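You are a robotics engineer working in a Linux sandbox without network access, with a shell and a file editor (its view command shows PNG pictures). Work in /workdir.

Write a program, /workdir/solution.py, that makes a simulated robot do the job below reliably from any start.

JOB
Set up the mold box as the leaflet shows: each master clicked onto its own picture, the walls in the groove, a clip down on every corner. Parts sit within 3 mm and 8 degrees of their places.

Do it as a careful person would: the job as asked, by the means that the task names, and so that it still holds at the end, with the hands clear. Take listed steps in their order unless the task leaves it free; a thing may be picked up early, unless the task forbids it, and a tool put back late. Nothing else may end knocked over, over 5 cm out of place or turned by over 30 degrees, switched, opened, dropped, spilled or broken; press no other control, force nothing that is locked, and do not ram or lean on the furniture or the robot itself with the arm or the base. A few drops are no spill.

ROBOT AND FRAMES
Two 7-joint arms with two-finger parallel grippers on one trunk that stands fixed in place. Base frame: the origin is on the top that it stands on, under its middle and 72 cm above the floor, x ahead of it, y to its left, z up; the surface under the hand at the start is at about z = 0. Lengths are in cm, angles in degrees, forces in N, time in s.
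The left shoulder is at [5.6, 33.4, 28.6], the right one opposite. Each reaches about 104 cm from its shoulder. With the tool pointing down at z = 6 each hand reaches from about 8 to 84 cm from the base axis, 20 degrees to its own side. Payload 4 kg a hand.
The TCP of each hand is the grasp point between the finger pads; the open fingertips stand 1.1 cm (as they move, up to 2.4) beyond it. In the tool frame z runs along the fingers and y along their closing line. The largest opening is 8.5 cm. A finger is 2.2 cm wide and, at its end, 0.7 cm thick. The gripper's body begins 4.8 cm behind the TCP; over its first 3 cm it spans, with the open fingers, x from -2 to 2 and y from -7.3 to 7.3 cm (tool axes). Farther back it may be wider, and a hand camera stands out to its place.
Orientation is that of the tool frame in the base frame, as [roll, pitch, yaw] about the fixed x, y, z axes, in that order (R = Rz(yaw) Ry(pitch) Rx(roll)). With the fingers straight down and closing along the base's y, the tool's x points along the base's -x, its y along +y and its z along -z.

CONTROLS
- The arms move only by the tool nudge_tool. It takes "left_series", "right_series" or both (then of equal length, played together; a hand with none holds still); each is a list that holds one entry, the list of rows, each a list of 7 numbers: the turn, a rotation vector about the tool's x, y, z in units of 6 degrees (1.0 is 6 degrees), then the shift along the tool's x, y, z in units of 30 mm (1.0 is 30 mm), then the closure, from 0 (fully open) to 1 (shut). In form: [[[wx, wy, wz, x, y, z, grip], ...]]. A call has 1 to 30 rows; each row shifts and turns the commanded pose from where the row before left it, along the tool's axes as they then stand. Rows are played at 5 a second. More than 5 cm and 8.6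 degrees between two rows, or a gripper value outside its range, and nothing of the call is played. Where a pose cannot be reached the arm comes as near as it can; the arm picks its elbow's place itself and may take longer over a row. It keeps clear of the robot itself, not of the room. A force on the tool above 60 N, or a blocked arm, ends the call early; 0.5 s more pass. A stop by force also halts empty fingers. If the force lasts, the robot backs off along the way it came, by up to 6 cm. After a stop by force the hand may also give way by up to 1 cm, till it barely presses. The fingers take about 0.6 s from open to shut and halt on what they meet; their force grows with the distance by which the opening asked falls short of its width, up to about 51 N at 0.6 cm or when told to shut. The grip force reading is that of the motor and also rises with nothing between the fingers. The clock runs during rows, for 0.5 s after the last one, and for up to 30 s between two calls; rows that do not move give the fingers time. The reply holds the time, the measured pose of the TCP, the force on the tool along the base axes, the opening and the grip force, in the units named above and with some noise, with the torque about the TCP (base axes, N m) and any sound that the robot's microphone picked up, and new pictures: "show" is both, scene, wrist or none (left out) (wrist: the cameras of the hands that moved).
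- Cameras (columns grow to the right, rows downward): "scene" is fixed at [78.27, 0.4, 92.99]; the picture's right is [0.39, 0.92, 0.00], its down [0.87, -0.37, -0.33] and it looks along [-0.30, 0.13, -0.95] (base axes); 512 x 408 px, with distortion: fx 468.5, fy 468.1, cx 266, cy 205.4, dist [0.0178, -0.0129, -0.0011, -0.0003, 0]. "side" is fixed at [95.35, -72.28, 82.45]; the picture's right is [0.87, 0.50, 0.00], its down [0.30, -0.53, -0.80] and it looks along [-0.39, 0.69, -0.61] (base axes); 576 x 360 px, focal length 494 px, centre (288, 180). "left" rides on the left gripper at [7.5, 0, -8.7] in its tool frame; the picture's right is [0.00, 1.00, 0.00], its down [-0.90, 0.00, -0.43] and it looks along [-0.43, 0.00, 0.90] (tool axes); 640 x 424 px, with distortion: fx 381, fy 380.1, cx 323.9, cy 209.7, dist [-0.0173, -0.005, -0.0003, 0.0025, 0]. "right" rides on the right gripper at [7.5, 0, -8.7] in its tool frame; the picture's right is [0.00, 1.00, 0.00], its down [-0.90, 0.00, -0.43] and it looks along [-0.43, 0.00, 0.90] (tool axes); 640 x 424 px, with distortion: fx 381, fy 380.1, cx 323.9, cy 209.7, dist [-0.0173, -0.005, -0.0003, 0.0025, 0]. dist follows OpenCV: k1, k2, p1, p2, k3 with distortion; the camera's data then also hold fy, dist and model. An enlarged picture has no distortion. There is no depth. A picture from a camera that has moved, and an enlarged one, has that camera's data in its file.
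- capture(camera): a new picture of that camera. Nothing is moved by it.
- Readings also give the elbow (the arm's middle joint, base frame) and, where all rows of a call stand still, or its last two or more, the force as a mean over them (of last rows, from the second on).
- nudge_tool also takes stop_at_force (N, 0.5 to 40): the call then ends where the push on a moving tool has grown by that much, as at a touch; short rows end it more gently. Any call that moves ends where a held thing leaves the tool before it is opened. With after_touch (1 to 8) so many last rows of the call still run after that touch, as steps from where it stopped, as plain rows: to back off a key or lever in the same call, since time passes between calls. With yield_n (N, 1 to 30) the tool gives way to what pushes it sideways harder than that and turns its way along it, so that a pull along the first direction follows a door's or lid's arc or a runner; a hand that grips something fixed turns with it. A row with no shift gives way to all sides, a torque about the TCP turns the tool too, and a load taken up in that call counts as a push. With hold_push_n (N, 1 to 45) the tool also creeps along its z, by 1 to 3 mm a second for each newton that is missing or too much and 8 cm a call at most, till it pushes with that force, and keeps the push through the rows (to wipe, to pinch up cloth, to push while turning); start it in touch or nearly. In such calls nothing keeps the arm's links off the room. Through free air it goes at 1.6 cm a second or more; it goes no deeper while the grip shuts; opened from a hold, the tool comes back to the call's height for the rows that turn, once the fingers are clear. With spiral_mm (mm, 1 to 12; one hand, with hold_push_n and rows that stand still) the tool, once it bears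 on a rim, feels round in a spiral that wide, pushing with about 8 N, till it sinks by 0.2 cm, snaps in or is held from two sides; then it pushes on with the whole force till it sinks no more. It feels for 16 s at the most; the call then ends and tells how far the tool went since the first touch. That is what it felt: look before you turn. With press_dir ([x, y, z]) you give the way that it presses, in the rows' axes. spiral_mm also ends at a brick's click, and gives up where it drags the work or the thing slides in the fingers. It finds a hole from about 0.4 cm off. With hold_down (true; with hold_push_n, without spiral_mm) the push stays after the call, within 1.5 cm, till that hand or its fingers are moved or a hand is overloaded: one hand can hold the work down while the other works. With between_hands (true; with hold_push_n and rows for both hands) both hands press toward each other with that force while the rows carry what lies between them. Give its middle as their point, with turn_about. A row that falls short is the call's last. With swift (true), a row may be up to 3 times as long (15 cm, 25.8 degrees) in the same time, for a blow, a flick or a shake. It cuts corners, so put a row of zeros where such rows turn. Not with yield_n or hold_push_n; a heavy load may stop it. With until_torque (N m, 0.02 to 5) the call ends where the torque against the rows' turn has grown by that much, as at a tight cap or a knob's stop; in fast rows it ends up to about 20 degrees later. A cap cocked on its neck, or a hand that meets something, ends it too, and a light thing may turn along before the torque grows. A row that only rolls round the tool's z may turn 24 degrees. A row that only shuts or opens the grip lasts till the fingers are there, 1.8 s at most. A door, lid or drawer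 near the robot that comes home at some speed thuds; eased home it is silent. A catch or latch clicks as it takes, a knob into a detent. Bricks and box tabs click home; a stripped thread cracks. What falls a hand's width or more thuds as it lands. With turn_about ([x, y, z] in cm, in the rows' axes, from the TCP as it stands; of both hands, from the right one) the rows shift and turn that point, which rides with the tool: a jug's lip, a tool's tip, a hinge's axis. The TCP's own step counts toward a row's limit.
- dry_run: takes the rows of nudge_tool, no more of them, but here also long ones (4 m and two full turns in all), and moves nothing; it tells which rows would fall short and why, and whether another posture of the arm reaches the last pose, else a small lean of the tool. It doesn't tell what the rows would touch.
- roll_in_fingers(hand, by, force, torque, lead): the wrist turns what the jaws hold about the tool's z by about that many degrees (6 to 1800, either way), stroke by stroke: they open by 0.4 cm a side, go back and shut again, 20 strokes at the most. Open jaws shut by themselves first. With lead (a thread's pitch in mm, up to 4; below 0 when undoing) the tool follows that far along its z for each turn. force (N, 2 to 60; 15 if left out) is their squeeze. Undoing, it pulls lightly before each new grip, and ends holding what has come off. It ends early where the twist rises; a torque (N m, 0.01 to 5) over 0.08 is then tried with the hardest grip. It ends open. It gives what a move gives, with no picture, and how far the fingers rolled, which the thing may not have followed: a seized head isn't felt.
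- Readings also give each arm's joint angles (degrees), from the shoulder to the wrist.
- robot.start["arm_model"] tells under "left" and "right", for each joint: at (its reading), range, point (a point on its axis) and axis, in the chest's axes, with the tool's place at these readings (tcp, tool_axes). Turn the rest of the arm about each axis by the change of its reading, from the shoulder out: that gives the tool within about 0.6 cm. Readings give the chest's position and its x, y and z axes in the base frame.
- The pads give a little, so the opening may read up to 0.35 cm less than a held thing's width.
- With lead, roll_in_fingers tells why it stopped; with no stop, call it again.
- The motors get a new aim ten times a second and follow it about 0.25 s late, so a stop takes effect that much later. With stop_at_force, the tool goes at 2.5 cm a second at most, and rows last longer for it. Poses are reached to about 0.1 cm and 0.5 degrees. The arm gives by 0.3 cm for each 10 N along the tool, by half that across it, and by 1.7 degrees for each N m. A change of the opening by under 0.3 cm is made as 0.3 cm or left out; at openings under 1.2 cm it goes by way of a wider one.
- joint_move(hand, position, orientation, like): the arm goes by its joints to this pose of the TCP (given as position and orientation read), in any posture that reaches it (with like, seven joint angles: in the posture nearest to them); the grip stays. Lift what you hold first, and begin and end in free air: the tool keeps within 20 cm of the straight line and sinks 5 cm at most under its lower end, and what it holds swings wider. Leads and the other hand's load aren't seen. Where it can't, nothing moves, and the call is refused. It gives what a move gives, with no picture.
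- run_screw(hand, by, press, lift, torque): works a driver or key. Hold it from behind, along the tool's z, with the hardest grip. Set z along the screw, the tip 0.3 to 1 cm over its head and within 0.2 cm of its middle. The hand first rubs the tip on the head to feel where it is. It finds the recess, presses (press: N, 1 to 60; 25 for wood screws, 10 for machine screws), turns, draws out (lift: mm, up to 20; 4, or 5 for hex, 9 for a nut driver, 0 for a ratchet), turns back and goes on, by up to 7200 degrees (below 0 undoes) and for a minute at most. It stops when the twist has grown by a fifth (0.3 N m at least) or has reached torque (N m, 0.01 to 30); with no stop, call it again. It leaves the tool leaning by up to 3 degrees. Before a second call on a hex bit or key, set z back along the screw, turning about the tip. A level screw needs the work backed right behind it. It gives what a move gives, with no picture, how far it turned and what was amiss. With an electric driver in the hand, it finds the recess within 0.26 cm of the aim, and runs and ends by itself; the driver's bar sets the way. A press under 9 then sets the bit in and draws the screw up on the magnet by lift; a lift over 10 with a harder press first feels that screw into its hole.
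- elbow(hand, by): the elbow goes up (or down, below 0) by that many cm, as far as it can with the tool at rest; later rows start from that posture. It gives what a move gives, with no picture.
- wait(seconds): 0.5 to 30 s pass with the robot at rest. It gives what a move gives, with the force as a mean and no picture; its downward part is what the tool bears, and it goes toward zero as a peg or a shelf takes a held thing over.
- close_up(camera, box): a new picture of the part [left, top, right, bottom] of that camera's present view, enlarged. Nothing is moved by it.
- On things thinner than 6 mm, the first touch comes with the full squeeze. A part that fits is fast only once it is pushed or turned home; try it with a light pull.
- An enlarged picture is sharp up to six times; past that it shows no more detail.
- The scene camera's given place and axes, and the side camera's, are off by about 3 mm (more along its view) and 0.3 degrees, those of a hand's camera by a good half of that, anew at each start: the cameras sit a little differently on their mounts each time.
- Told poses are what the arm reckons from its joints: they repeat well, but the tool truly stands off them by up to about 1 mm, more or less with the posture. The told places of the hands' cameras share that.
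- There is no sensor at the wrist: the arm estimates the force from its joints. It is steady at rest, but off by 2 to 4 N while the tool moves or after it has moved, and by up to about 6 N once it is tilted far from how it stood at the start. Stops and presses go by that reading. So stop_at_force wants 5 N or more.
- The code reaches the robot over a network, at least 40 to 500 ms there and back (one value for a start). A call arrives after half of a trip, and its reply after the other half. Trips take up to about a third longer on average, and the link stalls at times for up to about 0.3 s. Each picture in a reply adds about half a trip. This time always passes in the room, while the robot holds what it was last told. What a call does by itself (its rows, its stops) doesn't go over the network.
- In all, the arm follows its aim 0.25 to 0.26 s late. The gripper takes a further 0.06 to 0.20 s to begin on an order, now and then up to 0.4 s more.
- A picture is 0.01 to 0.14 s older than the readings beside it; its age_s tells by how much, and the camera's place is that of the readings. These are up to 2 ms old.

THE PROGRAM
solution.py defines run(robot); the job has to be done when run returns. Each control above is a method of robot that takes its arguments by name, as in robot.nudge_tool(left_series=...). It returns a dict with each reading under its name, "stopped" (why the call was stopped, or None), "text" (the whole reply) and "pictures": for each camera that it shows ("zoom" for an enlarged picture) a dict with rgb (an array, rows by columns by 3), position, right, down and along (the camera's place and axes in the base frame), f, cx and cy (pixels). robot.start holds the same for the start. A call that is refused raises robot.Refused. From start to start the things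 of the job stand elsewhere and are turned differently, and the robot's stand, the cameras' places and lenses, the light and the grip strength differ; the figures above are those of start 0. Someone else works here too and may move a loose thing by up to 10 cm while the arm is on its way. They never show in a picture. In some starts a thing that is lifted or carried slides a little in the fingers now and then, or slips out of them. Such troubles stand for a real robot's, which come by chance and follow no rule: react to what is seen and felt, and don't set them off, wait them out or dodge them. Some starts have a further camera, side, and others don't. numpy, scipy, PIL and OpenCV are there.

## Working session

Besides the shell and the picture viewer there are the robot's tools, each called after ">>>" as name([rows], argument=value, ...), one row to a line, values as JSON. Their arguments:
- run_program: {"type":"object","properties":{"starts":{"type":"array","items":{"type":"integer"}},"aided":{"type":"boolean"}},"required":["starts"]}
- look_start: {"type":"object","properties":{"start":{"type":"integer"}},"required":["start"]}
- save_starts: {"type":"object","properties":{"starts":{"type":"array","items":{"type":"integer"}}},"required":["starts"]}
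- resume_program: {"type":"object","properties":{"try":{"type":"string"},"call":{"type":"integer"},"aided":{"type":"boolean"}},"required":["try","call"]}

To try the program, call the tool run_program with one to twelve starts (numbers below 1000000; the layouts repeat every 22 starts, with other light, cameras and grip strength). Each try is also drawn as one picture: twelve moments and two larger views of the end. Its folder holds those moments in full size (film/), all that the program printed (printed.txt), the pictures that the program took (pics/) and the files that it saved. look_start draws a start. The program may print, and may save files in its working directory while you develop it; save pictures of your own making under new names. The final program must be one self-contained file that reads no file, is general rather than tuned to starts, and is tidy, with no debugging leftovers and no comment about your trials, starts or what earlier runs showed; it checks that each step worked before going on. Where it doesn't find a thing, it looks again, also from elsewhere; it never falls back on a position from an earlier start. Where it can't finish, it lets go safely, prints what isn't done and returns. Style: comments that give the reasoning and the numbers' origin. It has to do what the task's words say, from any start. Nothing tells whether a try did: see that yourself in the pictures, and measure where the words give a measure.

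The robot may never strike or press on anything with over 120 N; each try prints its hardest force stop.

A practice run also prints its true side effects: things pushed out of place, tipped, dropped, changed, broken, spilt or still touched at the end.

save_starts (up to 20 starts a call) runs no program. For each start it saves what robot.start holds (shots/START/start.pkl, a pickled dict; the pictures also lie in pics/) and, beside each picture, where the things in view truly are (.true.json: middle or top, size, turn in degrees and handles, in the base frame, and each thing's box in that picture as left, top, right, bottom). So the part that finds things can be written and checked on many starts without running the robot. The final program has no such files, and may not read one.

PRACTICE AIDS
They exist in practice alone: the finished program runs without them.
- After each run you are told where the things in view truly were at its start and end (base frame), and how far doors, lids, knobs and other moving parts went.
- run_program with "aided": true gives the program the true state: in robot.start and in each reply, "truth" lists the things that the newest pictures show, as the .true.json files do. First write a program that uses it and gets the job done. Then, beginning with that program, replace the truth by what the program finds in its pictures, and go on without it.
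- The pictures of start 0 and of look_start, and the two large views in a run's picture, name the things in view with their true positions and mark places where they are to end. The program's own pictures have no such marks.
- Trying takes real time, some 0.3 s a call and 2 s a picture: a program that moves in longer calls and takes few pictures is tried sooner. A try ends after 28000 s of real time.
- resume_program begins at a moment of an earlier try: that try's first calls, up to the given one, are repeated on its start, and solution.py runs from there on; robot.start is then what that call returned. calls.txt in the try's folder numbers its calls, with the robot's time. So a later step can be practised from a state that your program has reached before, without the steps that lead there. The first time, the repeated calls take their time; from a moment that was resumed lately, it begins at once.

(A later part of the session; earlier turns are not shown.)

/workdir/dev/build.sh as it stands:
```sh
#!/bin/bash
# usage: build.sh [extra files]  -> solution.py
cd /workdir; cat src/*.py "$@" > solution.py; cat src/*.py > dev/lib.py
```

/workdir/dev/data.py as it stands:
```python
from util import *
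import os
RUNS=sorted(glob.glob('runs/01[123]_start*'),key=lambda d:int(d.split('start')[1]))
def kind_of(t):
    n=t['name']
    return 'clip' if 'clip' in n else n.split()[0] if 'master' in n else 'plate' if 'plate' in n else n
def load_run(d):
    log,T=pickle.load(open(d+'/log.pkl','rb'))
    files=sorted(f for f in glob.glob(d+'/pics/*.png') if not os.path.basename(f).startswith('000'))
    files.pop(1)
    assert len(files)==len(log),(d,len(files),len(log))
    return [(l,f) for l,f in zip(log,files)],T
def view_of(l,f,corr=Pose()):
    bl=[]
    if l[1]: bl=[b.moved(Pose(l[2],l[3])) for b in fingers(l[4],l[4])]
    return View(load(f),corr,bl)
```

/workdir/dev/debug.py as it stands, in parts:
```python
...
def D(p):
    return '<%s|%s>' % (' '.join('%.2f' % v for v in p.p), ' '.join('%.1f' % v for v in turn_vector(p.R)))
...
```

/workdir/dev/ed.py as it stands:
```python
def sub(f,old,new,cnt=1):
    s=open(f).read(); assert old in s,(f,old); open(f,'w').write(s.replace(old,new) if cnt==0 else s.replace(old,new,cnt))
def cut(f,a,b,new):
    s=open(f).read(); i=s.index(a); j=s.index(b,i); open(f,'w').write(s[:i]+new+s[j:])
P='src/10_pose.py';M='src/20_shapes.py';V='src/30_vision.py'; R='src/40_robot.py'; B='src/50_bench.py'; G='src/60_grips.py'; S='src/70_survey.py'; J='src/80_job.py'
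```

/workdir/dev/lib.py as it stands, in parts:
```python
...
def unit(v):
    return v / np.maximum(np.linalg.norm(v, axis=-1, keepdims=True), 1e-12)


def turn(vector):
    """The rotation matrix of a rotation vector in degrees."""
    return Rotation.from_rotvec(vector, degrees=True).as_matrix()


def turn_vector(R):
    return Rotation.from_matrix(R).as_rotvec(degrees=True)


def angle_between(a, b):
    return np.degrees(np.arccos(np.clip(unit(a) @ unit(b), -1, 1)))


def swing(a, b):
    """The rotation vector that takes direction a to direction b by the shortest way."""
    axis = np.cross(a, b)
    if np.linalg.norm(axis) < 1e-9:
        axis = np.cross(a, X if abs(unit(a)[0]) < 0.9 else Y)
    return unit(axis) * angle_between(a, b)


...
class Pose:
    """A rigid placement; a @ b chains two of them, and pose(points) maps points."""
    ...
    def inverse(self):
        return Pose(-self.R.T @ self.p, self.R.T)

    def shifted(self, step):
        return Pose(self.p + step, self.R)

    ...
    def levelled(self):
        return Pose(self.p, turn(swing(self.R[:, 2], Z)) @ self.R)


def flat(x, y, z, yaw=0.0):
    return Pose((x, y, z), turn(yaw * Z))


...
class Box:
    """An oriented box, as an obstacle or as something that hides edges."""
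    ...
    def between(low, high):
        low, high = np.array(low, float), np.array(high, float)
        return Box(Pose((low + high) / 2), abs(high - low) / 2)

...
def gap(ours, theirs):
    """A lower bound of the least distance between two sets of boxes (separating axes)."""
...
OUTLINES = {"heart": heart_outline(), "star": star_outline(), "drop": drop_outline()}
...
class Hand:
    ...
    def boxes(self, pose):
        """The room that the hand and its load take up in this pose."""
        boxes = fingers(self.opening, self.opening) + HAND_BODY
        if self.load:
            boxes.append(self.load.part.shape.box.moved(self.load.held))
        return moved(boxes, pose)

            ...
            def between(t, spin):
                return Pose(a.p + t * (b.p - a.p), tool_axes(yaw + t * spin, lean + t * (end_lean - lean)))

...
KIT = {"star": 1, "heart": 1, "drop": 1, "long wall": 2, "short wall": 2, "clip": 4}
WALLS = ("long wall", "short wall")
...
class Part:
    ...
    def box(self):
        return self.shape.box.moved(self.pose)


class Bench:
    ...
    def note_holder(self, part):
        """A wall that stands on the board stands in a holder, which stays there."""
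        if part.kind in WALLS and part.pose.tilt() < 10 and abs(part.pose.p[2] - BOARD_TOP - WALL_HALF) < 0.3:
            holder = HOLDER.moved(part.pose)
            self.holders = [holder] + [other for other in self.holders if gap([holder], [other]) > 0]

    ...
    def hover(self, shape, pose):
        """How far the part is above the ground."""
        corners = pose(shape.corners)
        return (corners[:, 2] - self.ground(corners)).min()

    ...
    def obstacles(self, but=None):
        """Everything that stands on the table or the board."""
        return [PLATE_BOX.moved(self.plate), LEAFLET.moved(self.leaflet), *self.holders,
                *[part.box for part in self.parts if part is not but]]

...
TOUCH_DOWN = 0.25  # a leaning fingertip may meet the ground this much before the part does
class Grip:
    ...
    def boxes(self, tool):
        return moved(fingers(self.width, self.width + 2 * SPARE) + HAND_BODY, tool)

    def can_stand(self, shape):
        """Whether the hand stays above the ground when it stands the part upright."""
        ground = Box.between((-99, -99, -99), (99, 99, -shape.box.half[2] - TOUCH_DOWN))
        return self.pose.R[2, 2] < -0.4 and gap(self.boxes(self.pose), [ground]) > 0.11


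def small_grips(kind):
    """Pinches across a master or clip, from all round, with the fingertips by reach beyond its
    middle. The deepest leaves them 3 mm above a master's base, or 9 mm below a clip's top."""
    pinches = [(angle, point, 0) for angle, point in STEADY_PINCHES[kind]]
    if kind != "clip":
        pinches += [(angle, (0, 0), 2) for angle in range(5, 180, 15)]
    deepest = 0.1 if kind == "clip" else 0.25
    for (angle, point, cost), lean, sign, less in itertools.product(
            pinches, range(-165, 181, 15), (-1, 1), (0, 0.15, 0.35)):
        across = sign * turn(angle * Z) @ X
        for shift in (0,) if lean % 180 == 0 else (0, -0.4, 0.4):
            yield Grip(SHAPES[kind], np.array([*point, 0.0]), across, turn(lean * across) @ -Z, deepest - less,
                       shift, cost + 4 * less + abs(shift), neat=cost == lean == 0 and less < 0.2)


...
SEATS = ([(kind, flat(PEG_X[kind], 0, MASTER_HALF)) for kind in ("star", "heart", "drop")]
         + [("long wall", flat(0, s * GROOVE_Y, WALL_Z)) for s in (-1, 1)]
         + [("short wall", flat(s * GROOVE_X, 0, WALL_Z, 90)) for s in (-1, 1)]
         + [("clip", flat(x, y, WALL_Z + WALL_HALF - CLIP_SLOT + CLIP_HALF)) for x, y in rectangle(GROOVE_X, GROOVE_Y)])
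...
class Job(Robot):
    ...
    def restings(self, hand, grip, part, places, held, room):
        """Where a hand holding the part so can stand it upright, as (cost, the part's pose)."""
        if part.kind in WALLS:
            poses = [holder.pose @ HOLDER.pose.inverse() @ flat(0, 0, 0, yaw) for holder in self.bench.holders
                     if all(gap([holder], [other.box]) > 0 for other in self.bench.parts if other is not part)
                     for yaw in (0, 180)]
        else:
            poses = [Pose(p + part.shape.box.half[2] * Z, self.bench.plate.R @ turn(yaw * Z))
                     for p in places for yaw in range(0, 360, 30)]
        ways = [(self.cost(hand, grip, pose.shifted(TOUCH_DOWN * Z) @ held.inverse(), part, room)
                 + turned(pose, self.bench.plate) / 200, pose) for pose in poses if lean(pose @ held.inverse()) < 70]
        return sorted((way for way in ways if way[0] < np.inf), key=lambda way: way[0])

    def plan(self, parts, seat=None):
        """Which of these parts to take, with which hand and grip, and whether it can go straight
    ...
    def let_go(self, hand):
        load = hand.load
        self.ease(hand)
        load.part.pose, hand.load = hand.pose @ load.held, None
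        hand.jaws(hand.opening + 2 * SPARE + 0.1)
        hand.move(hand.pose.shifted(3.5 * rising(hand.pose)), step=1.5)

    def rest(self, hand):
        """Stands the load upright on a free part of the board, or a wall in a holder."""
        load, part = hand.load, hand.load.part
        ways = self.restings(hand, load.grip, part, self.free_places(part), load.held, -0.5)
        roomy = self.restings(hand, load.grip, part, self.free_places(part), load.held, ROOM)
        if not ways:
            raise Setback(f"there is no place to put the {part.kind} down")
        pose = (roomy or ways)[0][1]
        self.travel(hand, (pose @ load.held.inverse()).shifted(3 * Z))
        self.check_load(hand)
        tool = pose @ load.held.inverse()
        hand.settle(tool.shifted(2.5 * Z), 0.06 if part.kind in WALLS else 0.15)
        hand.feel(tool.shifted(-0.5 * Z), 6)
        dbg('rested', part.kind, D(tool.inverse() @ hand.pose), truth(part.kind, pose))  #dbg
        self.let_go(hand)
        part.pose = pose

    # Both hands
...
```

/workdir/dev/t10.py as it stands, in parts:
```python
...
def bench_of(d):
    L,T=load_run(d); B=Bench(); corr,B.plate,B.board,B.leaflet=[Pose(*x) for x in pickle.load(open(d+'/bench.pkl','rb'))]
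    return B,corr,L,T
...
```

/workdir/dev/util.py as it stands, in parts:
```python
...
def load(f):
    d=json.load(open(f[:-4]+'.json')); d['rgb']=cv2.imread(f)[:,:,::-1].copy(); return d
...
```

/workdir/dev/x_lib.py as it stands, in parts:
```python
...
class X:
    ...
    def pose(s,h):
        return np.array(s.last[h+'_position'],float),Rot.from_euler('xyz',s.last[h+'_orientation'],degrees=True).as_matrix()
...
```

```bash
cd /workdir && cat dev/util.py | head -40 && cat > dev/p1.py <<'EOF'
from data import *
import lib
lib.dbg=lambda *a,**k:None
lib.D=lambda p:'<%s|%s>' % (' '.join('%.2f' % v for v in p.p), ' '.join('%.0f' % v for v in turn_vector(p.R)))
class Fake:
    class Refused(Exception): pass
    def __init__(s,n): s.start=pickle.load(open(f'shots/{n}/start.pkl','rb'))
    def dry_run(s,**k): return {'text':''}
rng=np.random.default_rng(int(sys.argv[1]))
def job_of(d):
    n=int(d.split('start')[1])%22
    j=Job(Fake(n)); B=j.bench; corr,B.plate,B.board,B.leaflet=[Pose(*x) for x in pickle.load(open(d+'/bench.pkl','rb'))]
    j.park=lambda h:None
    for h in j.hands: h.parked=True
    log,T=pickle.load(open(d+'/log.pkl','rb'))
    for t in T:
        k=kind_of(t)
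        if k in KIT:
            p=Part(k,flat(*t['centre'][:2],0,t['yaw'])); p.pose=p.pose.shifted(-B.hover(p.shape,p.pose)*Z); B.parts.append(p); B.note_holder(p)
    return j
def edge_attitudes(kind):
    if kind=='clip': return [turn(90*X)]
    if kind in WALLS: return [turn(90*X)]
    o=OUTLINES[kind]; h=cv2.convexHull(o.astype(np.float32))[:,0]; out=[]
    for a,b in zip(h,np.roll(h,-1,0)):
        e=b-a
        if np.linalg.norm(e)>0.9:
            n=unit(np.array([e[1],-e[0],0.])); n*=np.sign(n[:2]@a); out.append(turn(swing(n,-Z)))
    return out
import collections
res=collections.Counter()
for d in RUNS[int(sys.argv[1])::2]:
    j=job_of(d); B=j.bench
    for kind,seat in [SEATS[i] for i in (0,1,2,3,5,7)]:
        part=[p for p in B.parts if p.kind==kind][0]; old=part.pose
        for name in ('asis','edge','upside','tilt'):
            if kind in WALLS and name in('upside','tilt'): continue
            A=edge_attitudes(kind)
            R={'asis':np.eye(3),'edge':A[rng.integers(len(A))],'upside':turn(180*X),'tilt':turn(rng.uniform(12,30)*unit(rng.normal(size=3)*(1,1,0)))}[name]
            for _ in range(50):
                if name=='asis': break
                p=Pose(B.board((rng.uniform(-28,28),rng.uniform(-15,12),0)),turn(rng.uniform(0,360)*Z)@R); part.pose=p.shifted(-B.hover(part.shape,p)*Z)
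                if gap([part.box],B.obstacles(part))>1.5: break
            t0=time.time(); plan=j.plan([part],seat); dt=time.time()-t0
            res[kind,name,plan and plan[3]]+=1
            if not plan or dt>15: print(d[-2:],kind,name,plan and plan[3],lib.D(part.pose),round(gap([part.box],B.obstacles(part)),1),round(dt,1),flush=True)
            part.pose=old
for k in sorted(res,key=str): print(k,res[k])
EOF
export OMP_NUM_THREADS=1 OPENBLAS_NUM_THREADS=1; time (for i in 0 1; do PYTHONPATH=dev:$PYTHONPATH timeout 560 python dev/p1.py $i > /tmp/p$i.txt 2>&1 & done; wait); cat /tmp/p0.txt /tmp/p1.txt
```

```text
from lib import *
import json,glob,pickle,time,sys
def load(f):
    d=json.load(open(f[:-4]+'.json')); d['rgb']=cv2.imread(f)[:,:,::-1].copy(); return d
def overlay(view,items,label=''):
    im=view.rgb[:,:,::-1].copy()
    for shape,pose,col in items:
        i=np.flatnonzero(shape.visible(pose.inverse()(view.camera.p))); P=pose(shape.points[i]); P=P[view.shows(P)] if len(P) else P
        for u in view.project(P): cv2.circle(im,tuple(np.round(u*8).astype(int)),10,col,-1,cv2.LINE_AA,3)
    cv2.putText(im,label,(4,22),0,.7,(0,255,255),2)
    return im
def desc(p): return f"{np.round(p.p,2)} yaw {heading(p.R[:,0]):.1f} tilt {p.tilt():.1f}"
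65 heart edge None <39.24 28.44 1.98|99 -74 -123> 1.6 32.2
('clip', 'asis', 'rest') 3
('clip', 'asis', 'seat') 9
('clip', 'edge', 'pass') 5
('clip', 'edge', 'rest') 7
('clip', 'tilt', 'rest') 12
('clip', 'upside', 'pass') 12
('drop', 'asis', 'rest') 1
('drop', 'asis', 'seat') 11
('drop', 'edge', 'pass') 12
('drop', 'tilt', 'rest') 12
('drop', 'upside', 'pass') 12
('heart', 'asis', 'seat') 12
('heart', 'edge', 'pass') 10
('heart', 'edge', 'rest') 1
('heart', 'edge', None) 1
('heart', 'tilt', 'rest') 12
('heart', 'upside', 'pass') 12
('long wall', 'asis', 'seat') 12
('long wall', 'edge', 'pass') 12
('short wall', 'asis', 'seat') 12
('short wall', 'edge', 'pass') 12
('star', 'asis', 'seat') 12
('star', 'edge', 'pass') 10
('star', 'edge', 'rest') 2
('star', 'tilt', 'rest') 12
('star', 'upside', 'pass') 12
41 star edge pass <42.80 -9.61 2.28|59 83 83> 1.5 26.6
45 long wall edge None <37.70 -9.73 1.25|67 73 73> 2.4 0.1
('clip', 'asis', 'seat') 11
('clip', 'edge', 'pass') 7
('clip', 'edge', 'rest') 4
('clip', 'tilt', 'rest') 11
('clip', 'upside', 'pass') 11
('drop', 'asis', 'seat') 11
('drop', 'edge', 'pass') 10
('drop', 'edge', 'rest') 1
('drop', 'tilt', 'rest') 11
('drop', 'upside', 'pass') 11
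('heart', 'asis', 'rest') 2
('heart', 'asis', 'seat') 9
('heart', 'edge', 'pass') 11
('heart', 'tilt', 'rest') 11
('heart', 'upside', 'pass') 11
('long wall', 'asis', 'seat') 11
('long wall', 'edge', 'pass') 10
('long wall', 'edge', None) 1
('short wall', 'asis', 'seat') 11
('short wall', 'edge', 'pass') 11
('star', 'asis', 'rest') 1
('star', 'asis', 'seat') 10
('star', 'edge', 'pass') 10
('star', 'edge', 'rest') 1
('star', 'tilt', 'rest') 11
('star', 'upside', 'pass') 11
real	4m22.189s
user	8m8.351s
sys	0m0.406s
```

```bash
cd /workdir && cat > /tmp/e.py <<'EOF'
from ed import *
cut(G,"    def can_stand(self","\n\ndef small_grips",'''    def can_stand(self, shape):
        """Whether the hand stays above the ground when it stands the part up."""
        tool = stood(shape, self.pose) @ self.pose
        return tool.R[2, 2] < -0.5 and gap(self.boxes(tool), [Box.between((-99, -99, -99), (99, 99, -TOUCH_DOWN))]) > 0.11


def stood(shape, tool):
    """How a part is put down on the ground, for this pose of the tool in its frame. Where the
    hand would have to lean far, the part is left tipped by up to 20 degrees, and settles flat."""
    excess = np.clip(angle_between(tool.R[:, 2], -Z) - 25, 0, 20)
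    pose = Pose(R=turn(excess * unit(np.cross(tool.R[:, 2], -Z))))
    return pose.shifted(-pose(shape.corners)[:, 2].min() * Z)
''')
sub(J,"""            poses = [Pose(p + part.shape.box.half[2] * Z, self.bench.plate.R @ turn(yaw * Z))
                     for p in places for yaw in range(0, 360, 30)]""","""            tipped = stood(part.shape, held.inverse())
            poses = [Pose(p, self.bench.plate.R @ turn(yaw * Z)) @ tipped for p in places for yaw in range(0, 360, 30)]""")
sub(J,"""        self.let_go(hand)
        part.pose = pose
""","""        self.let_go(hand)
        part.pose = pose.levelled().shifted(-self.bench.hover(part.shape, pose.levelled()) * Z)
""")
EOF
PYTHONPATH=dev python /tmp/e.py && dev/build.sh dev/debug.py && sed -i "s/for name in ('asis','edge','upside','tilt'):/for name in sys.argv[2].split(','):/" dev/p1.py; export OMP_NUM_THREADS=1 OPENBLAS_NUM_THREADS=1; time (for i in 0 1; do PYTHONPATH=dev:$PYTHONPATH timeout 560 python dev/p1.py $i edge > /tmp/p$i.txt 2>&1 & done; wait); cat /tmp/p0.txt /tmp/p1.txt
```

```text
('clip', 'edge', 'pass') 2
('clip', 'edge', 'rest') 10
('drop', 'edge', 'pass') 2
('drop', 'edge', 'rest') 10
('heart', 'edge', 'rest') 12
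('long wall', 'edge', 'pass') 12
('short wall', 'edge', 'pass') 12
('star', 'edge', 'rest') 12
('clip', 'edge', 'rest') 11
('drop', 'edge', 'rest') 11
('heart', 'edge', 'rest') 11
('long wall', 'edge', 'pass') 11
('short wall', 'edge', 'pass') 11
('star', 'edge', 'rest') 11
real	0m32.480s
user	0m57.678s
sys	0m0.280s
```

```bash
cd /workdir && dev/build.sh dev/debug.py && python -c "import solution" && echo ok
```

```text
ok
```

>>> run_program(starts=[3,8], aided=true)

```text
start 3: the program ran to its end; ended at 538 s after 333 calls; force stops 0; side effects: none; picture: runs/017_start3/film.png
truly, at the start (base frame, cm): long wall middle [50.5, -19.0, 3.4], turned 90.0 degrees; long wall middle [43.5, -19.0, 3.4], turned 90.0 degrees; short wall middle [44.0, 15.5, 3.4], turned 180.0 degrees; short wall middle [44.0, 22.5, 3.4], turned 180.0 degrees; corner clip middle [34.7, 4.4, 1.8], turned 94.0 degrees; corner clip middle [64.5, -3.2, 1.8], turned -63.0 degrees; corner clip middle [66.7, 21.9, 0.8], turned 173.0 degrees; corner clip middle [34.5, 9.4, 1.8], turned -77.0 degrees; heart master middle [54.7, -22.9, 1.6], turned -162.0 degrees; star master middle [57.4, -16.3, 1.6], turned 22.0 degrees; drop master middle [64.2, 2.6, 1.6], turned -104.0 degrees; mold base plate middle [50.0, 0.0, 2.0], turned 90.0 degrees; mold kit board middle [49.0, 0.0, 1.2], turned 90.0 degrees; mold box leaflet middle [18.0, 2.3, 13.3], turned 87.0 degrees
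truly, at the end (base frame, cm): long wall middle [53.8, 0.0, 4.0], turned 88.0 degrees; long wall middle [45.3, 0.3, 4.0], turned 88.0 degrees; short wall middle [49.4, -5.9, 4.0], turned 178.0 degrees; short wall middle [47.4, 10.2, 1.3], turned 178.0 degrees; corner clip middle [34.7, 4.4, 1.8], turned 94.0 degrees; corner clip middle [64.5, -3.2, 1.8], turned -63.0 degrees; corner clip middle [66.7, 21.9, 0.8], turned 173.0 degrees; corner clip middle [34.5, 9.4, 1.8], turned -77.0 degrees; heart master middle [49.5, -3.6, 3.0], turned 91.0 degrees; star master middle [49.4, 0.1, 3.0], turned 88.0 degrees; drop master middle [49.6, 3.8, 3.0], turned 88.0 degrees
Setback: the short wall slipped out of the fingers
Setback: the fingers missed the short wall
Setback: the fingers missed the short wall
Setback: no short wall can be taken
Not done: short wall, clip, clip, clip, clip

start 8: the program ran to its end; ended at 910 s after 563 calls; force stops 0; side effects: none; picture: runs/017_start8/film.png
truly, at the start (base frame, cm): long wall middle [50.5, -19.0, 3.4], turned 90.0 degrees; long wall middle [43.5, -19.0, 3.4], turned 90.0 degrees; short wall middle [44.0, 15.5, 3.4], turned -180.0 degrees; short wall middle [44.0, 22.5, 3.4], turned -180.0 degrees; corner clip middle [57.6, 26.7, 1.8], turned 86.0 degrees; corner clip middle [35.5, 13.2, 1.8], turned -167.0 degrees; corner clip middle [37.9, 0.2, 1.8], turned 59.0 degrees; corner clip middle [55.7, 12.5, 1.8], turned -3.0 degrees; heart master middle [35.7, -21.4, 1.6], turned 159.0 degrees; star master middle [66.9, 17.4, 0.6], turned -95.0 degrees; drop master middle [64.8, -4.8, 1.6], turned 15.0 degrees; mold box leaflet middle [20.1, 6.3, 13.3], turned 93.0 degrees; mold base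 plate middle [50.0, 0.0, 2.0], turned 90.0 degrees; mold kit board middle [49.0, 0.0, 1.2], turned 90.0 degrees
truly, at the end (base frame, cm): long wall middle [53.8, 0.0, 4.0], turned 90.0 degrees; long wall middle [45.3, -0.1, 4.0], turned 90.0 degrees; short wall middle [49.5, -6.0, 4.0], turned -179.0 degrees; short wall middle [49.4, 6.0, 4.0], turned -180.0 degrees; corner clip middle [45.2, 6.1, 6.2], turned 91.0 degrees; corner clip middle [53.7, 6.2, 6.2], turned -180.0 degrees; corner clip middle [53.8, -5.9, 6.2], turned 91.0 degrees; corner clip middle [45.3, -6.0, 6.2], turned -90.0 degrees; heart master middle [49.7, -3.7, 3.0], turned 91.0 degrees; star master middle [49.4, -0.1, 3.0], turned 90.0 degrees; drop master middle [49.4, 3.6, 3.0], turned 91.0 degrees
Setback: the short wall doesn't go in
Setback: the short wall doesn't go in
```

```bash
cd /workdir; grep -v "sight scene\|spot scene\|load0" runs/017_start3/log.txt | cut -c1-215 | sed -n 8,140p
```

```text
#26 53s plate scene [(0.99)] 159 <-0.00 -0.00 0.00|0.0 0.0 0.0> [o006]
#39 53s plan star right 0.3 grip <0.14 0.05 2.13|105.8 145.6 0.0> 2.86 twists 141 235 leans 0 0 
#42 88s sight right star ((0.95), <57.35 -16.40 1.55|-0.0 0.0 -50.4>, <0.04 -0.03 0.00|-0.0 -0.0 -0.0>) TRUE [57.4, -16.3, 1.6] y22.0 t0 [o018]
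#44 90s near 0.92 <57.34 -16.43 1.44|-0.0 0.0 -50.5> <0.01 -0.03 -0.11|-0.0 0.0 -0.1> [o019]
#46 94s gripped 2.84 2.86 38.1 [-1.7  0.5  0. ] 
#47 94s load 0.9 <-0.01 -0.02 -0.00|-0.0 -0.0 0.1> 2.84 TRUE [57.4, -16.2, 1.6] y22.0 t0 <57.29 -16.40 1.42|0.0 -0.0 -50.4> [o020]
#51 97s meet 4.0 [52. -2. 16.] 71 60 leans 90 90 
#54 104s load 0.92 <0.00 -0.00 -0.00|0.0 -0.0 0.0> 2.84 TRUE [52.2, -0.1, 16.1] y0.0 t90 <52.06 0.09 16.02|75.5 58.2 -58.7> [o021]
#57 112s offer 0.87 <0.37 -0.14 0.19|0.1 -0.1 0.3> [o022]
#57 112s socket [0.33 0.99 0.35 0.24 0.22] [o023]
#61 126s plate right [(0.93)] 108 <-0.02 0.00 0.00|0.0 0.0 0.0> [o024]
#62 126s load 0.89 <0.00 0.00 -0.00|-0.0 -0.0 -0.1> 2.84 TRUE [49.8, 0.1, 5.6] y90.0 t0 <49.89 0.04 5.44|-0.2 -0.5 89.9> [o025]
#70 139s lowered star 0.03 [-3.4 -1.3  5.5] [-0.09 -0.24 -0.11] <-0.02 0.03 -0.00|-0.0 -0.1 -0.2>  
#73 142s plate right [(0.91)] 127 <0.05 0.02 0.00|0.0 0.0 0.0> [o026]
#74 142s sits right star 0.93 17 <-0.03 -0.03 0.00|0.0 0.0 -0.1> TRUE [49.8, 0.0, 3.1] y90.0 t0 [o027]
#78 149s touch [0.02 0.01 0.05] [-0.9  1.   0.6] 
#83 156s   > nudge_tool {} [heard: snap] 
#83 156s press 5 [-0.03 -0.02 -0.08] [-0.6  0.9 31.9] True 
#84 158s SEATED star TRUE [49.8, 0.0, 3.0] y90.0 t0 
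#85 158s plan heart right 1.46 grip <-0.00 -0.08 2.13|0.0 180.0 0.0> 2.85 twists 174 304 leans 0 0 
#88 165s sight right heart ((0.95), <54.59 -22.98 1.55|0.0 -0.0 -162.1>, <-0.03 0.05 -0.00|-0.0 0.0 -0.0>) TRUE [54.7, -22.9, 1.6] y-162.0 t0 [o028]
#90 167s near 0.92 <54.58 -22.98 1.56|0.0 -0.0 -162.1> <0.00 -0.00 0.01|0.0 -0.0 -0.0> [o029]
#92 171s gripped 2.81 2.85 38.6 [-1.3  0.8 -0.3] 
#93 171s load 0.91 <-0.03 -0.03 0.00|0.0 0.0 0.7> 2.81 TRUE [54.7, -22.9, 1.6] y-162.0 t0 <54.58 -22.99 1.51|-0.1 0.4 -162.6> [o030]
#96 178s plate right [(0.95)] 86 <-0.03 0.00 0.00|0.0 0.0 -0.0> [o031]
#97 178s load 0.87 <0.00 -0.00 -0.00|-0.0 0.0 0.1> 2.81 TRUE [50.0, -3.7, 5.5] y91.0 t1 <49.82 -3.71 5.45|-0.0 -0.1 90.0> [o032]
#101 184s lowered heart 0.06 [-2.9 -0.4  4.3] [-0.02 -0.3   0.09] <-0.01 -0.02 -0.00|0.2 -0.0 -0.0>  
#104 188s plate right [(0.64), (0.91)] 97 <-0.04 0.44 0.00|0.0 0.0 -1.7> [o033]
#105 188s sits right heart 0.88 14 <0.06 -0.00 0.00|0.0 0.0 2.4> TRUE [49.5, -3.7, 3.1] y91.0 t0 [o034]
#109 195s touch [0.   0.05 0.09] [-2.1 -0.1  1.6] 
#112 199s   > nudge_tool {} [heard: snap] 
#112 199s press 3 [ 0.    0.01 -0.06] [-0.7  2.5 22.1] True 
#113 201s SEATED heart TRUE [49.5, -3.7, 3.0] y91.0 t0 
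#117 211s plan drop left 1.29 grip <0.00 0.06 2.11|0.0 180.0 0.0> 3.07 twists 284 123 leans 0 0 
#120 220s sight left drop ((0.96), <64.10 2.56 1.55|-0.0 0.0 -104.9>, <0.01 0.19 0.00|-0.0 -0.0 -0.5>) TRUE [64.2, 2.6, 1.6] y-104.0 t0 [o035]
#122 222s near 0.8 <64.11 2.63 1.72|-0.0 0.0 -104.6> <-0.06 -0.00 0.17|0.0 -0.0 0.3> [o036]
#126 228s gripped 3.04 3.07 38.8 [0.8 0.3 0.3] 
#127 228s load 0.92 <-0.12 -0.04 0.16|-0.2 0.5 -0.2> 3.04 TRUE [64.2, 2.6, 1.6] y-104.0 t0 <64.09 2.52 1.55|0.7 -0.1 -104.6> [o037]
#130 236s plate left [(0.98)] 67 <0.08 -0.14 0.00|0.0 0.0 -0.6> [o038]
#131 236s load 0.92 <0.00 -0.00 -0.00|-0.0 -0.0 0.2> 3.04 TRUE [49.3, 3.6, 5.5] y89.0 t1 <49.44 3.70 5.46|0.1 -0.1 88.3> [o039]
#139 249s lowered drop 0.12 [0.2 1.5 7. ] [ 0.01  0.04 -0.1 ] <0.05 -0.02 -0.00|0.1 0.3 -0.2>  
#143 253s plate left [(0.94)] 87 <-0.06 -0.01 0.00|0.0 0.0 -0.0> [o040]
#144 253s sits left drop 0.91 12 <0.04 -0.06 0.00|0.0 0.0 0.2> TRUE [49.6, 3.6, 3.1] y88.0 t0 [o041]
#148 260s touch [ 0.05 -0.05 -0.06] [0.9 0.7 2.3] 
#152 265s   > nudge_tool {} [heard: snap] 
#152 265s press 4 [-0.01 -0.   -0.2 ] [ 2.7 -0.1 27.4] True 
#153 268s SEATED drop TRUE [49.5, 3.7, 3.0] y88.0 t0 
#155 272s plan long wall right 0.38 grip <0.00 0.00 2.64|180.0 0.0 0.0> 0.5 twists 108 127 leans 0 0 
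#158 277s sight right long wall ((0.75), <50.34 -18.98 3.40|-0.0 -0.0 90.0>, <-0.04 0.04 -0.00|0.0 -0.0 0.0>) TRUE [50.5, -19.0, 3.4] y90.0 t0 [o042]
#158 277s outline 0.75 <50.29 -18.89 3.40|-0.0 -0.0 90.1> [o043]
#160 281s near 0.74 <50.40 -18.89 3.40|-0.0 -0.0 90.2> <-0.00 -0.11 0.00|0.0 -0.0 0.1> [o044]
#162 285s gripped 0.48 0.5 35.5 [-2.2 -0.2 -0.3] 
#165 289s plate right [(0.97)] 74 <-0.02 0.19 0.00|0.0 0.0 0.7> [o045]
#166 289s load 0.76 <-0.00 -0.03 -0.00|-0.0 -0.0 -0.1> 0.48 TRUE [53.9, -0.3, 6.8] y88.0 t0 <53.75 -0.21 6.77|0.1 -0.2 87.7> [o046]
#174 301s lowered long wall 0.73 [-2.1  0.6  1. ] [-0.19 -0.2  -0.07] <-0.03 0.02 0.00|0.2 -0.3 0.2>  
#176 303s plate right [(0.96)] 75 <-0.01 -0.01 0.00|0.0 0.0 -0.0> [o047]
#177 303s load 0.75 <-0.00 0.00 -0.00|-0.0 0.0 -0.0> 0.48 TRUE [53.7, -0.3, 6.8] y89.0 t0 <53.60 -0.16 6.81|-0.0 -0.1 88.7> [o048]
#185 315s lowered long wall -0.03 [-2.8  0.3  1.3] [-0.27 -0.28  0.14] <0.27 0.00 -0.00|-0.1 0.1 0.1>  
#188 318s plate right [(0.93)] 98 <0.15 -0.04 0.00|0.0 0.0 -0.0> [o049]
#189 318s sits right long wall 0.88 24 <-0.03 0.03 0.00|0.0 0.0 -0.1> TRUE [53.8, 0.0, 4.0] y88.0 t0 [o050]
#189 318s SEATED long wall TRUE [53.8, 0.0, 4.0] y88.0 t0 
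#190 318s plan long wall right 0.04 grip <0.00 0.00 2.64|180.0 0.0 0.0> 0.5 twists 111 133 leans 0 0 
#193 323s sight right long wall ((0.8), <43.40 -18.98 3.40|-0.0 0.0 90.0>, <-0.05 -0.01 -0.00|0.0 0.0 -0.1>) TRUE [43.5, -19.0, 3.4] y90.0 t0 [o051]
#193 323s outline 0.86 <43.44 -18.99 3.40|0.0 -0.0 90.0> [o052]
#195 328s near 0.68 <43.44 -18.99 3.40|-0.0 0.0 89.8> <0.00 0.00 0.00|-0.0 -0.0 -0.3> [o053]
#197 332s gripped 0.48 0.5 36.1 [-2.8 -0.2  0.1] 
#200 337s plate right [(0.96)] 51 <-0.01 0.05 0.00|0.0 0.0 0.0> [o054]
#201 337s load 0.8 <0.00 -0.03 -0.00|-0.0 -0.0 -0.0> 0.48 TRUE [45.3, 0.2, 6.8] y89.0 t0 <45.12 0.24 6.79|-0.1 -0.3 88.5> [o055]
#206 345s lowered long wall 0.0 [-3.1 -0.7  2.4] [ 0.08 -0.31  0.02] <0.03 0.03 0.00|-0.0 -0.1 -0.3>  
#209 348s plate right [(0.91)] 66 <0.01 -0.05 0.00|0.0 0.0 0.2> [o056]
#210 348s sits right long wall 0.84 24 <-0.01 0.02 0.00|0.0 0.0 0.1> TRUE [45.3, 0.3, 4.0] y89.0 t0 [o057]
#210 348s SEATED long wall TRUE [45.3, 0.3, 4.0] y89.0 t0 
#211 348s plan short wall right 0.34 grip <0.00 0.00 2.64|180.0 0.0 0.0> 0.5 twists 232 214 leans 0 0 
#214 354s sight right short wall ((0.74), <43.89 15.48 3.40|-0.0 0.0 -0.1>, <0.01 -0.00 -0.00|-0.0 0.0 -0.1>) TRUE [44.0, 15.5, 3.4] y180.0 t0 [o058]
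#214 354s outline 0.9 <43.89 15.49 3.40|-0.0 0.0 -0.1> [o059]
#216 358s near 0.94 <43.89 15.52 3.40|-0.0 0.0 -0.0> <0.00 0.03 0.00|0.0 -0.0 0.1> [o060]
#222 368s gripped 0.48 0.5 35.7 [-1.4  0.7 -1.1] 
#225 373s plate right [(0.86)] 72 <-0.02 0.01 0.00|0.0 0.0 -0.1> [o061]
#226 373s load 0.82 <0.00 -0.04 0.00|-0.0 -0.0 -0.0> 0.48 TRUE [49.4, -6.0, 10.8] y179.0 t0 <49.29 -5.96 10.79|0.0 0.3 -1.4> [o062]
#234 389s lowered short wall 0.0 [-2.8 -0.4  3.2] [ 0.   -0.16  0.04] <0.05 -0.04 0.00|-0.1 -0.1 0.3>  
#237 392s plate right [(0.81), (0.81)] 78 <0.01 -0.03 0.00|0.0 0.0 0.0> [o063]
#238 392s sits right short wall 0.95 14 <0.08 0.02 0.00|0.0 0.0 -0.2> TRUE [49.4, -5.9, 4.0] y178.0 t0 [o064]
#238 392s SEATED short wall TRUE [49.4, -5.9, 4.0] y178.0 t0 
#240 398s plan short wall left 0.37 grip <0.00 0.00 2.64|0.0 180.0 0.0> 0.5 twists 196 211 leans 0 0 
#243 405s sight left short wall ((0.81), <44.01 22.56 3.40|-0.0 0.0 -0.7>, <-0.13 -0.09 -0.00|0.0 -0.0 179.2>) TRUE [44.0, 22.5, 3.4] y180.0 t0 [o065]
#243 405s outline 0.95 <44.01 22.57 3.40|0.0 0.0 179.3> [o066]
#245 409s near 0.95 <44.01 22.53 3.40|0.0 0.0 179.4> <0.00 0.04 0.00|-0.0 0.0 0.1> [o067]
#252 419s gripped 0.48 0.5 36.1 [-0.3  0.2  3.2] 
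#254 423s   > nudge_tool {} [stopped in row 8 (left hand): the held thing left the tool; the commanded pose is now the ] 
#254 423s SETBACK the short wall slipped out of the fingers [(0.0, stopped in row 8 (left hand): the held thing left the tool; the comman), (1.48, )] 
#257 430s plate scene [(0.96)] 58 <0.03 0.05 0.00|0.0 0.0 -0.0> [o068]
#264 438s plate left [(0.98)] 59 <0.09 -0.19 0.00|0.0 0.0 -0.5> [o074]
#265 438s sits left long wall 0.89 27 <0.00 -0.04 0.00|0.0 0.0 0.1> TRUE [45.3, 0.3, 4.0] y88.0 t0 [o075]
#266 438s sits left long wall 0.55 26 <-0.04 0.00 0.00|0.0 0.0 -0.2> TRUE [53.8, 0.0, 4.0] y88.0 t0 [o076]
#267 438s sits left short wall 0.96 15 <0.06 -0.03 0.00|0.0 0.0 -0.2> TRUE [49.4, -5.9, 4.0] y178.0 t0 [o077]
#268 438s plan short wall left 0.06 grip <0.00 0.00 2.64|0.0 180.0 0.0> 0.5 twists 197 210 leans 0 0 
#271 447s sight left short wall ((0.59), <43.54 23.14 3.40|0.0 0.0 179.1>, <0.55 -1.18 -0.00|0.0 -0.0 -0.9>) TRUE [47.4, 10.2, 1.3] y178.0 t90 [o078]
#272 447s plan short wall left 0.1 grip <0.00 0.00 2.64|0.0 180.0 0.0> 0.5 twists 195 210 leans 0 0 
#275 452s sight left short wall ((0.51), <43.41 23.29 3.40|-0.0 0.0 -0.5>, <0.13 -0.15 -0.00|-0.0 -0.0 -179.6>) TRUE [47.4, 10.2, 1.3] y178.0 t90 [o079]
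#275 452s outline 0.46 <43.43 23.36 3.40|0.0 0.0 179.4> [o080]
#277 456s near 0.42 <43.43 23.40 3.40|0.0 0.0 179.5> <0.00 -0.04 0.00|-0.0 0.0 0.1> [o081]
#280 462s gripped 0.0 0.5 31.9 [0.3 0.8 1.1] 
#281 463s SETBACK the fingers missed the short wall [(2.4, ), (1.48, )] 
#284 470s plate scene [(0.69), (0.97)] 62 <-0.09 0.18 0.00|0.0 0.0 0.6> [o082]
#291 478s plate left [(0.98)] 59 <0.09 -0.20 0.00|0.0 0.0 -0.5> [o088]
#292 478s sits left long wall 0.91 27 <0.01 -0.05 0.00|0.0 0.0 0.1> TRUE [45.3, 0.3, 4.0] y88.0 t0 [o089]
#293 478s sits left long wall 0.68 25 <0.18 -0.25 0.00|0.0 0.0 -0.2> TRUE [53.8, 0.0, 4.0] y88.0 t0 [o090]
#294 478s sits left short wall 0.95 17 <0.00 -0.03 0.00|0.0 0.0 -0.1> TRUE [49.4, -5.9, 4.0] y178.0 t0 [o091]
#296 483s plate left [(0.98)] 73 <-0.03 0.02 0.00|0.0 0.0 -0.0> [o092]
#297 483s sits left long wall 0.9 27 <-0.01 -0.01 0.00|0.0 0.0 0.1> TRUE [53.8, 0.0, 4.0] y88.0 t0 [o093]
#298 483s plan short wall left 0.06 grip <0.00 0.00 2.64|0.0 180.0 0.0> 0.5 twists 197 210 leans 0 0 
#301 489s sight left short wall ((0.57), <43.56 23.15 3.40|0.0 0.0 179.5>, <0.54 -1.20 -0.00|0.0 -0.0 -0.6>) TRUE [47.4, 10.2, 1.3] y178.0 t90 [o094]
#302 489s plan short wall left 0.1 grip <0.00 0.00 2.64|0.0 180.0 0.0> 0.5 twists 195 210 leans 0 0 
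#305 494s sight left short wall ((0.51), <43.43 23.33 3.40|-0.0 -0.0 -1.5>, <0.13 -0.18 -0.00|0.0 0.0 179.0>) TRUE [47.4, 10.2, 1.3] y178.0 t90 [o095]
#305 494s outline 0.44 <43.23 23.73 3.40|-0.0 0.0 178.5> [o096]
#307 498s near 0.38 <43.22 23.66 3.40|-0.0 0.0 179.3> <0.00 0.08 0.00|-0.0 -0.0 0.8> [o097]
#309 502s gripped 0.0 0.5 31.0 [2.5 0.3 1.3] 
#310 504s SETBACK the fingers missed the short wall [(2.4, ), (1.48, )] 
#313 511s plate scene [(0.69), (0.98)] 61 <-0.07 0.18 0.00|0.0 0.0 0.6> [o098]
#322 511s spot side [48.1 -3.4  3.4] (long wall, (0.5), 57, <53.13 -0.77 2.65|70.7 67.0 67.0>, TRUE [53.8, 0.0, 4.0] y88.0 t0) [o105]
#323 511s spot side [48.3 11.7  3.4] (short wall, (0.79), 51, <47.28 10.23 1.25|90.0 -1.3 -1.3>, TRUE [47.4, 10.2, 1.3] y178.0 t90) [o106]
#325 526s plate left [(0.98)] 59 <0.12 -0.19 0.00|0.0 0.0 -0.6> [o107]
#326 526s sits left long wall 0.91 27 <-0.01 -0.04 0.00|0.0 0.0 0.1> TRUE [45.3, 0.3, 4.0] y88.0 t0 [o108]
#327 526s sits left long wall 0.7 25 <0.18 -0.26 0.00|0.0 0.0 -0.2> TRUE [53.8, 0.0, 4.0] y88.0 t0 [o109]
#328 526s sits left short wall 0.95 17 <0.02 -0.05 0.00|0.0 0.0 -0.1> TRUE [49.4, -5.9, 4.0] y178.0 t0 [o110]
#330 532s plate left [(0.98)] 84 <-0.06 0.00 0.00|0.0 0.0 0.0> [o111]
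#331 532s sits left long wall 0.88 27 <-0.01 -0.02 0.00|0.0 0.0 0.1> TRUE [53.8, 0.0, 4.0] y88.0 t0 [o112]
#331 532s SETBACK no short wall can be taken [(2.4, ), (1.48, )] 
```

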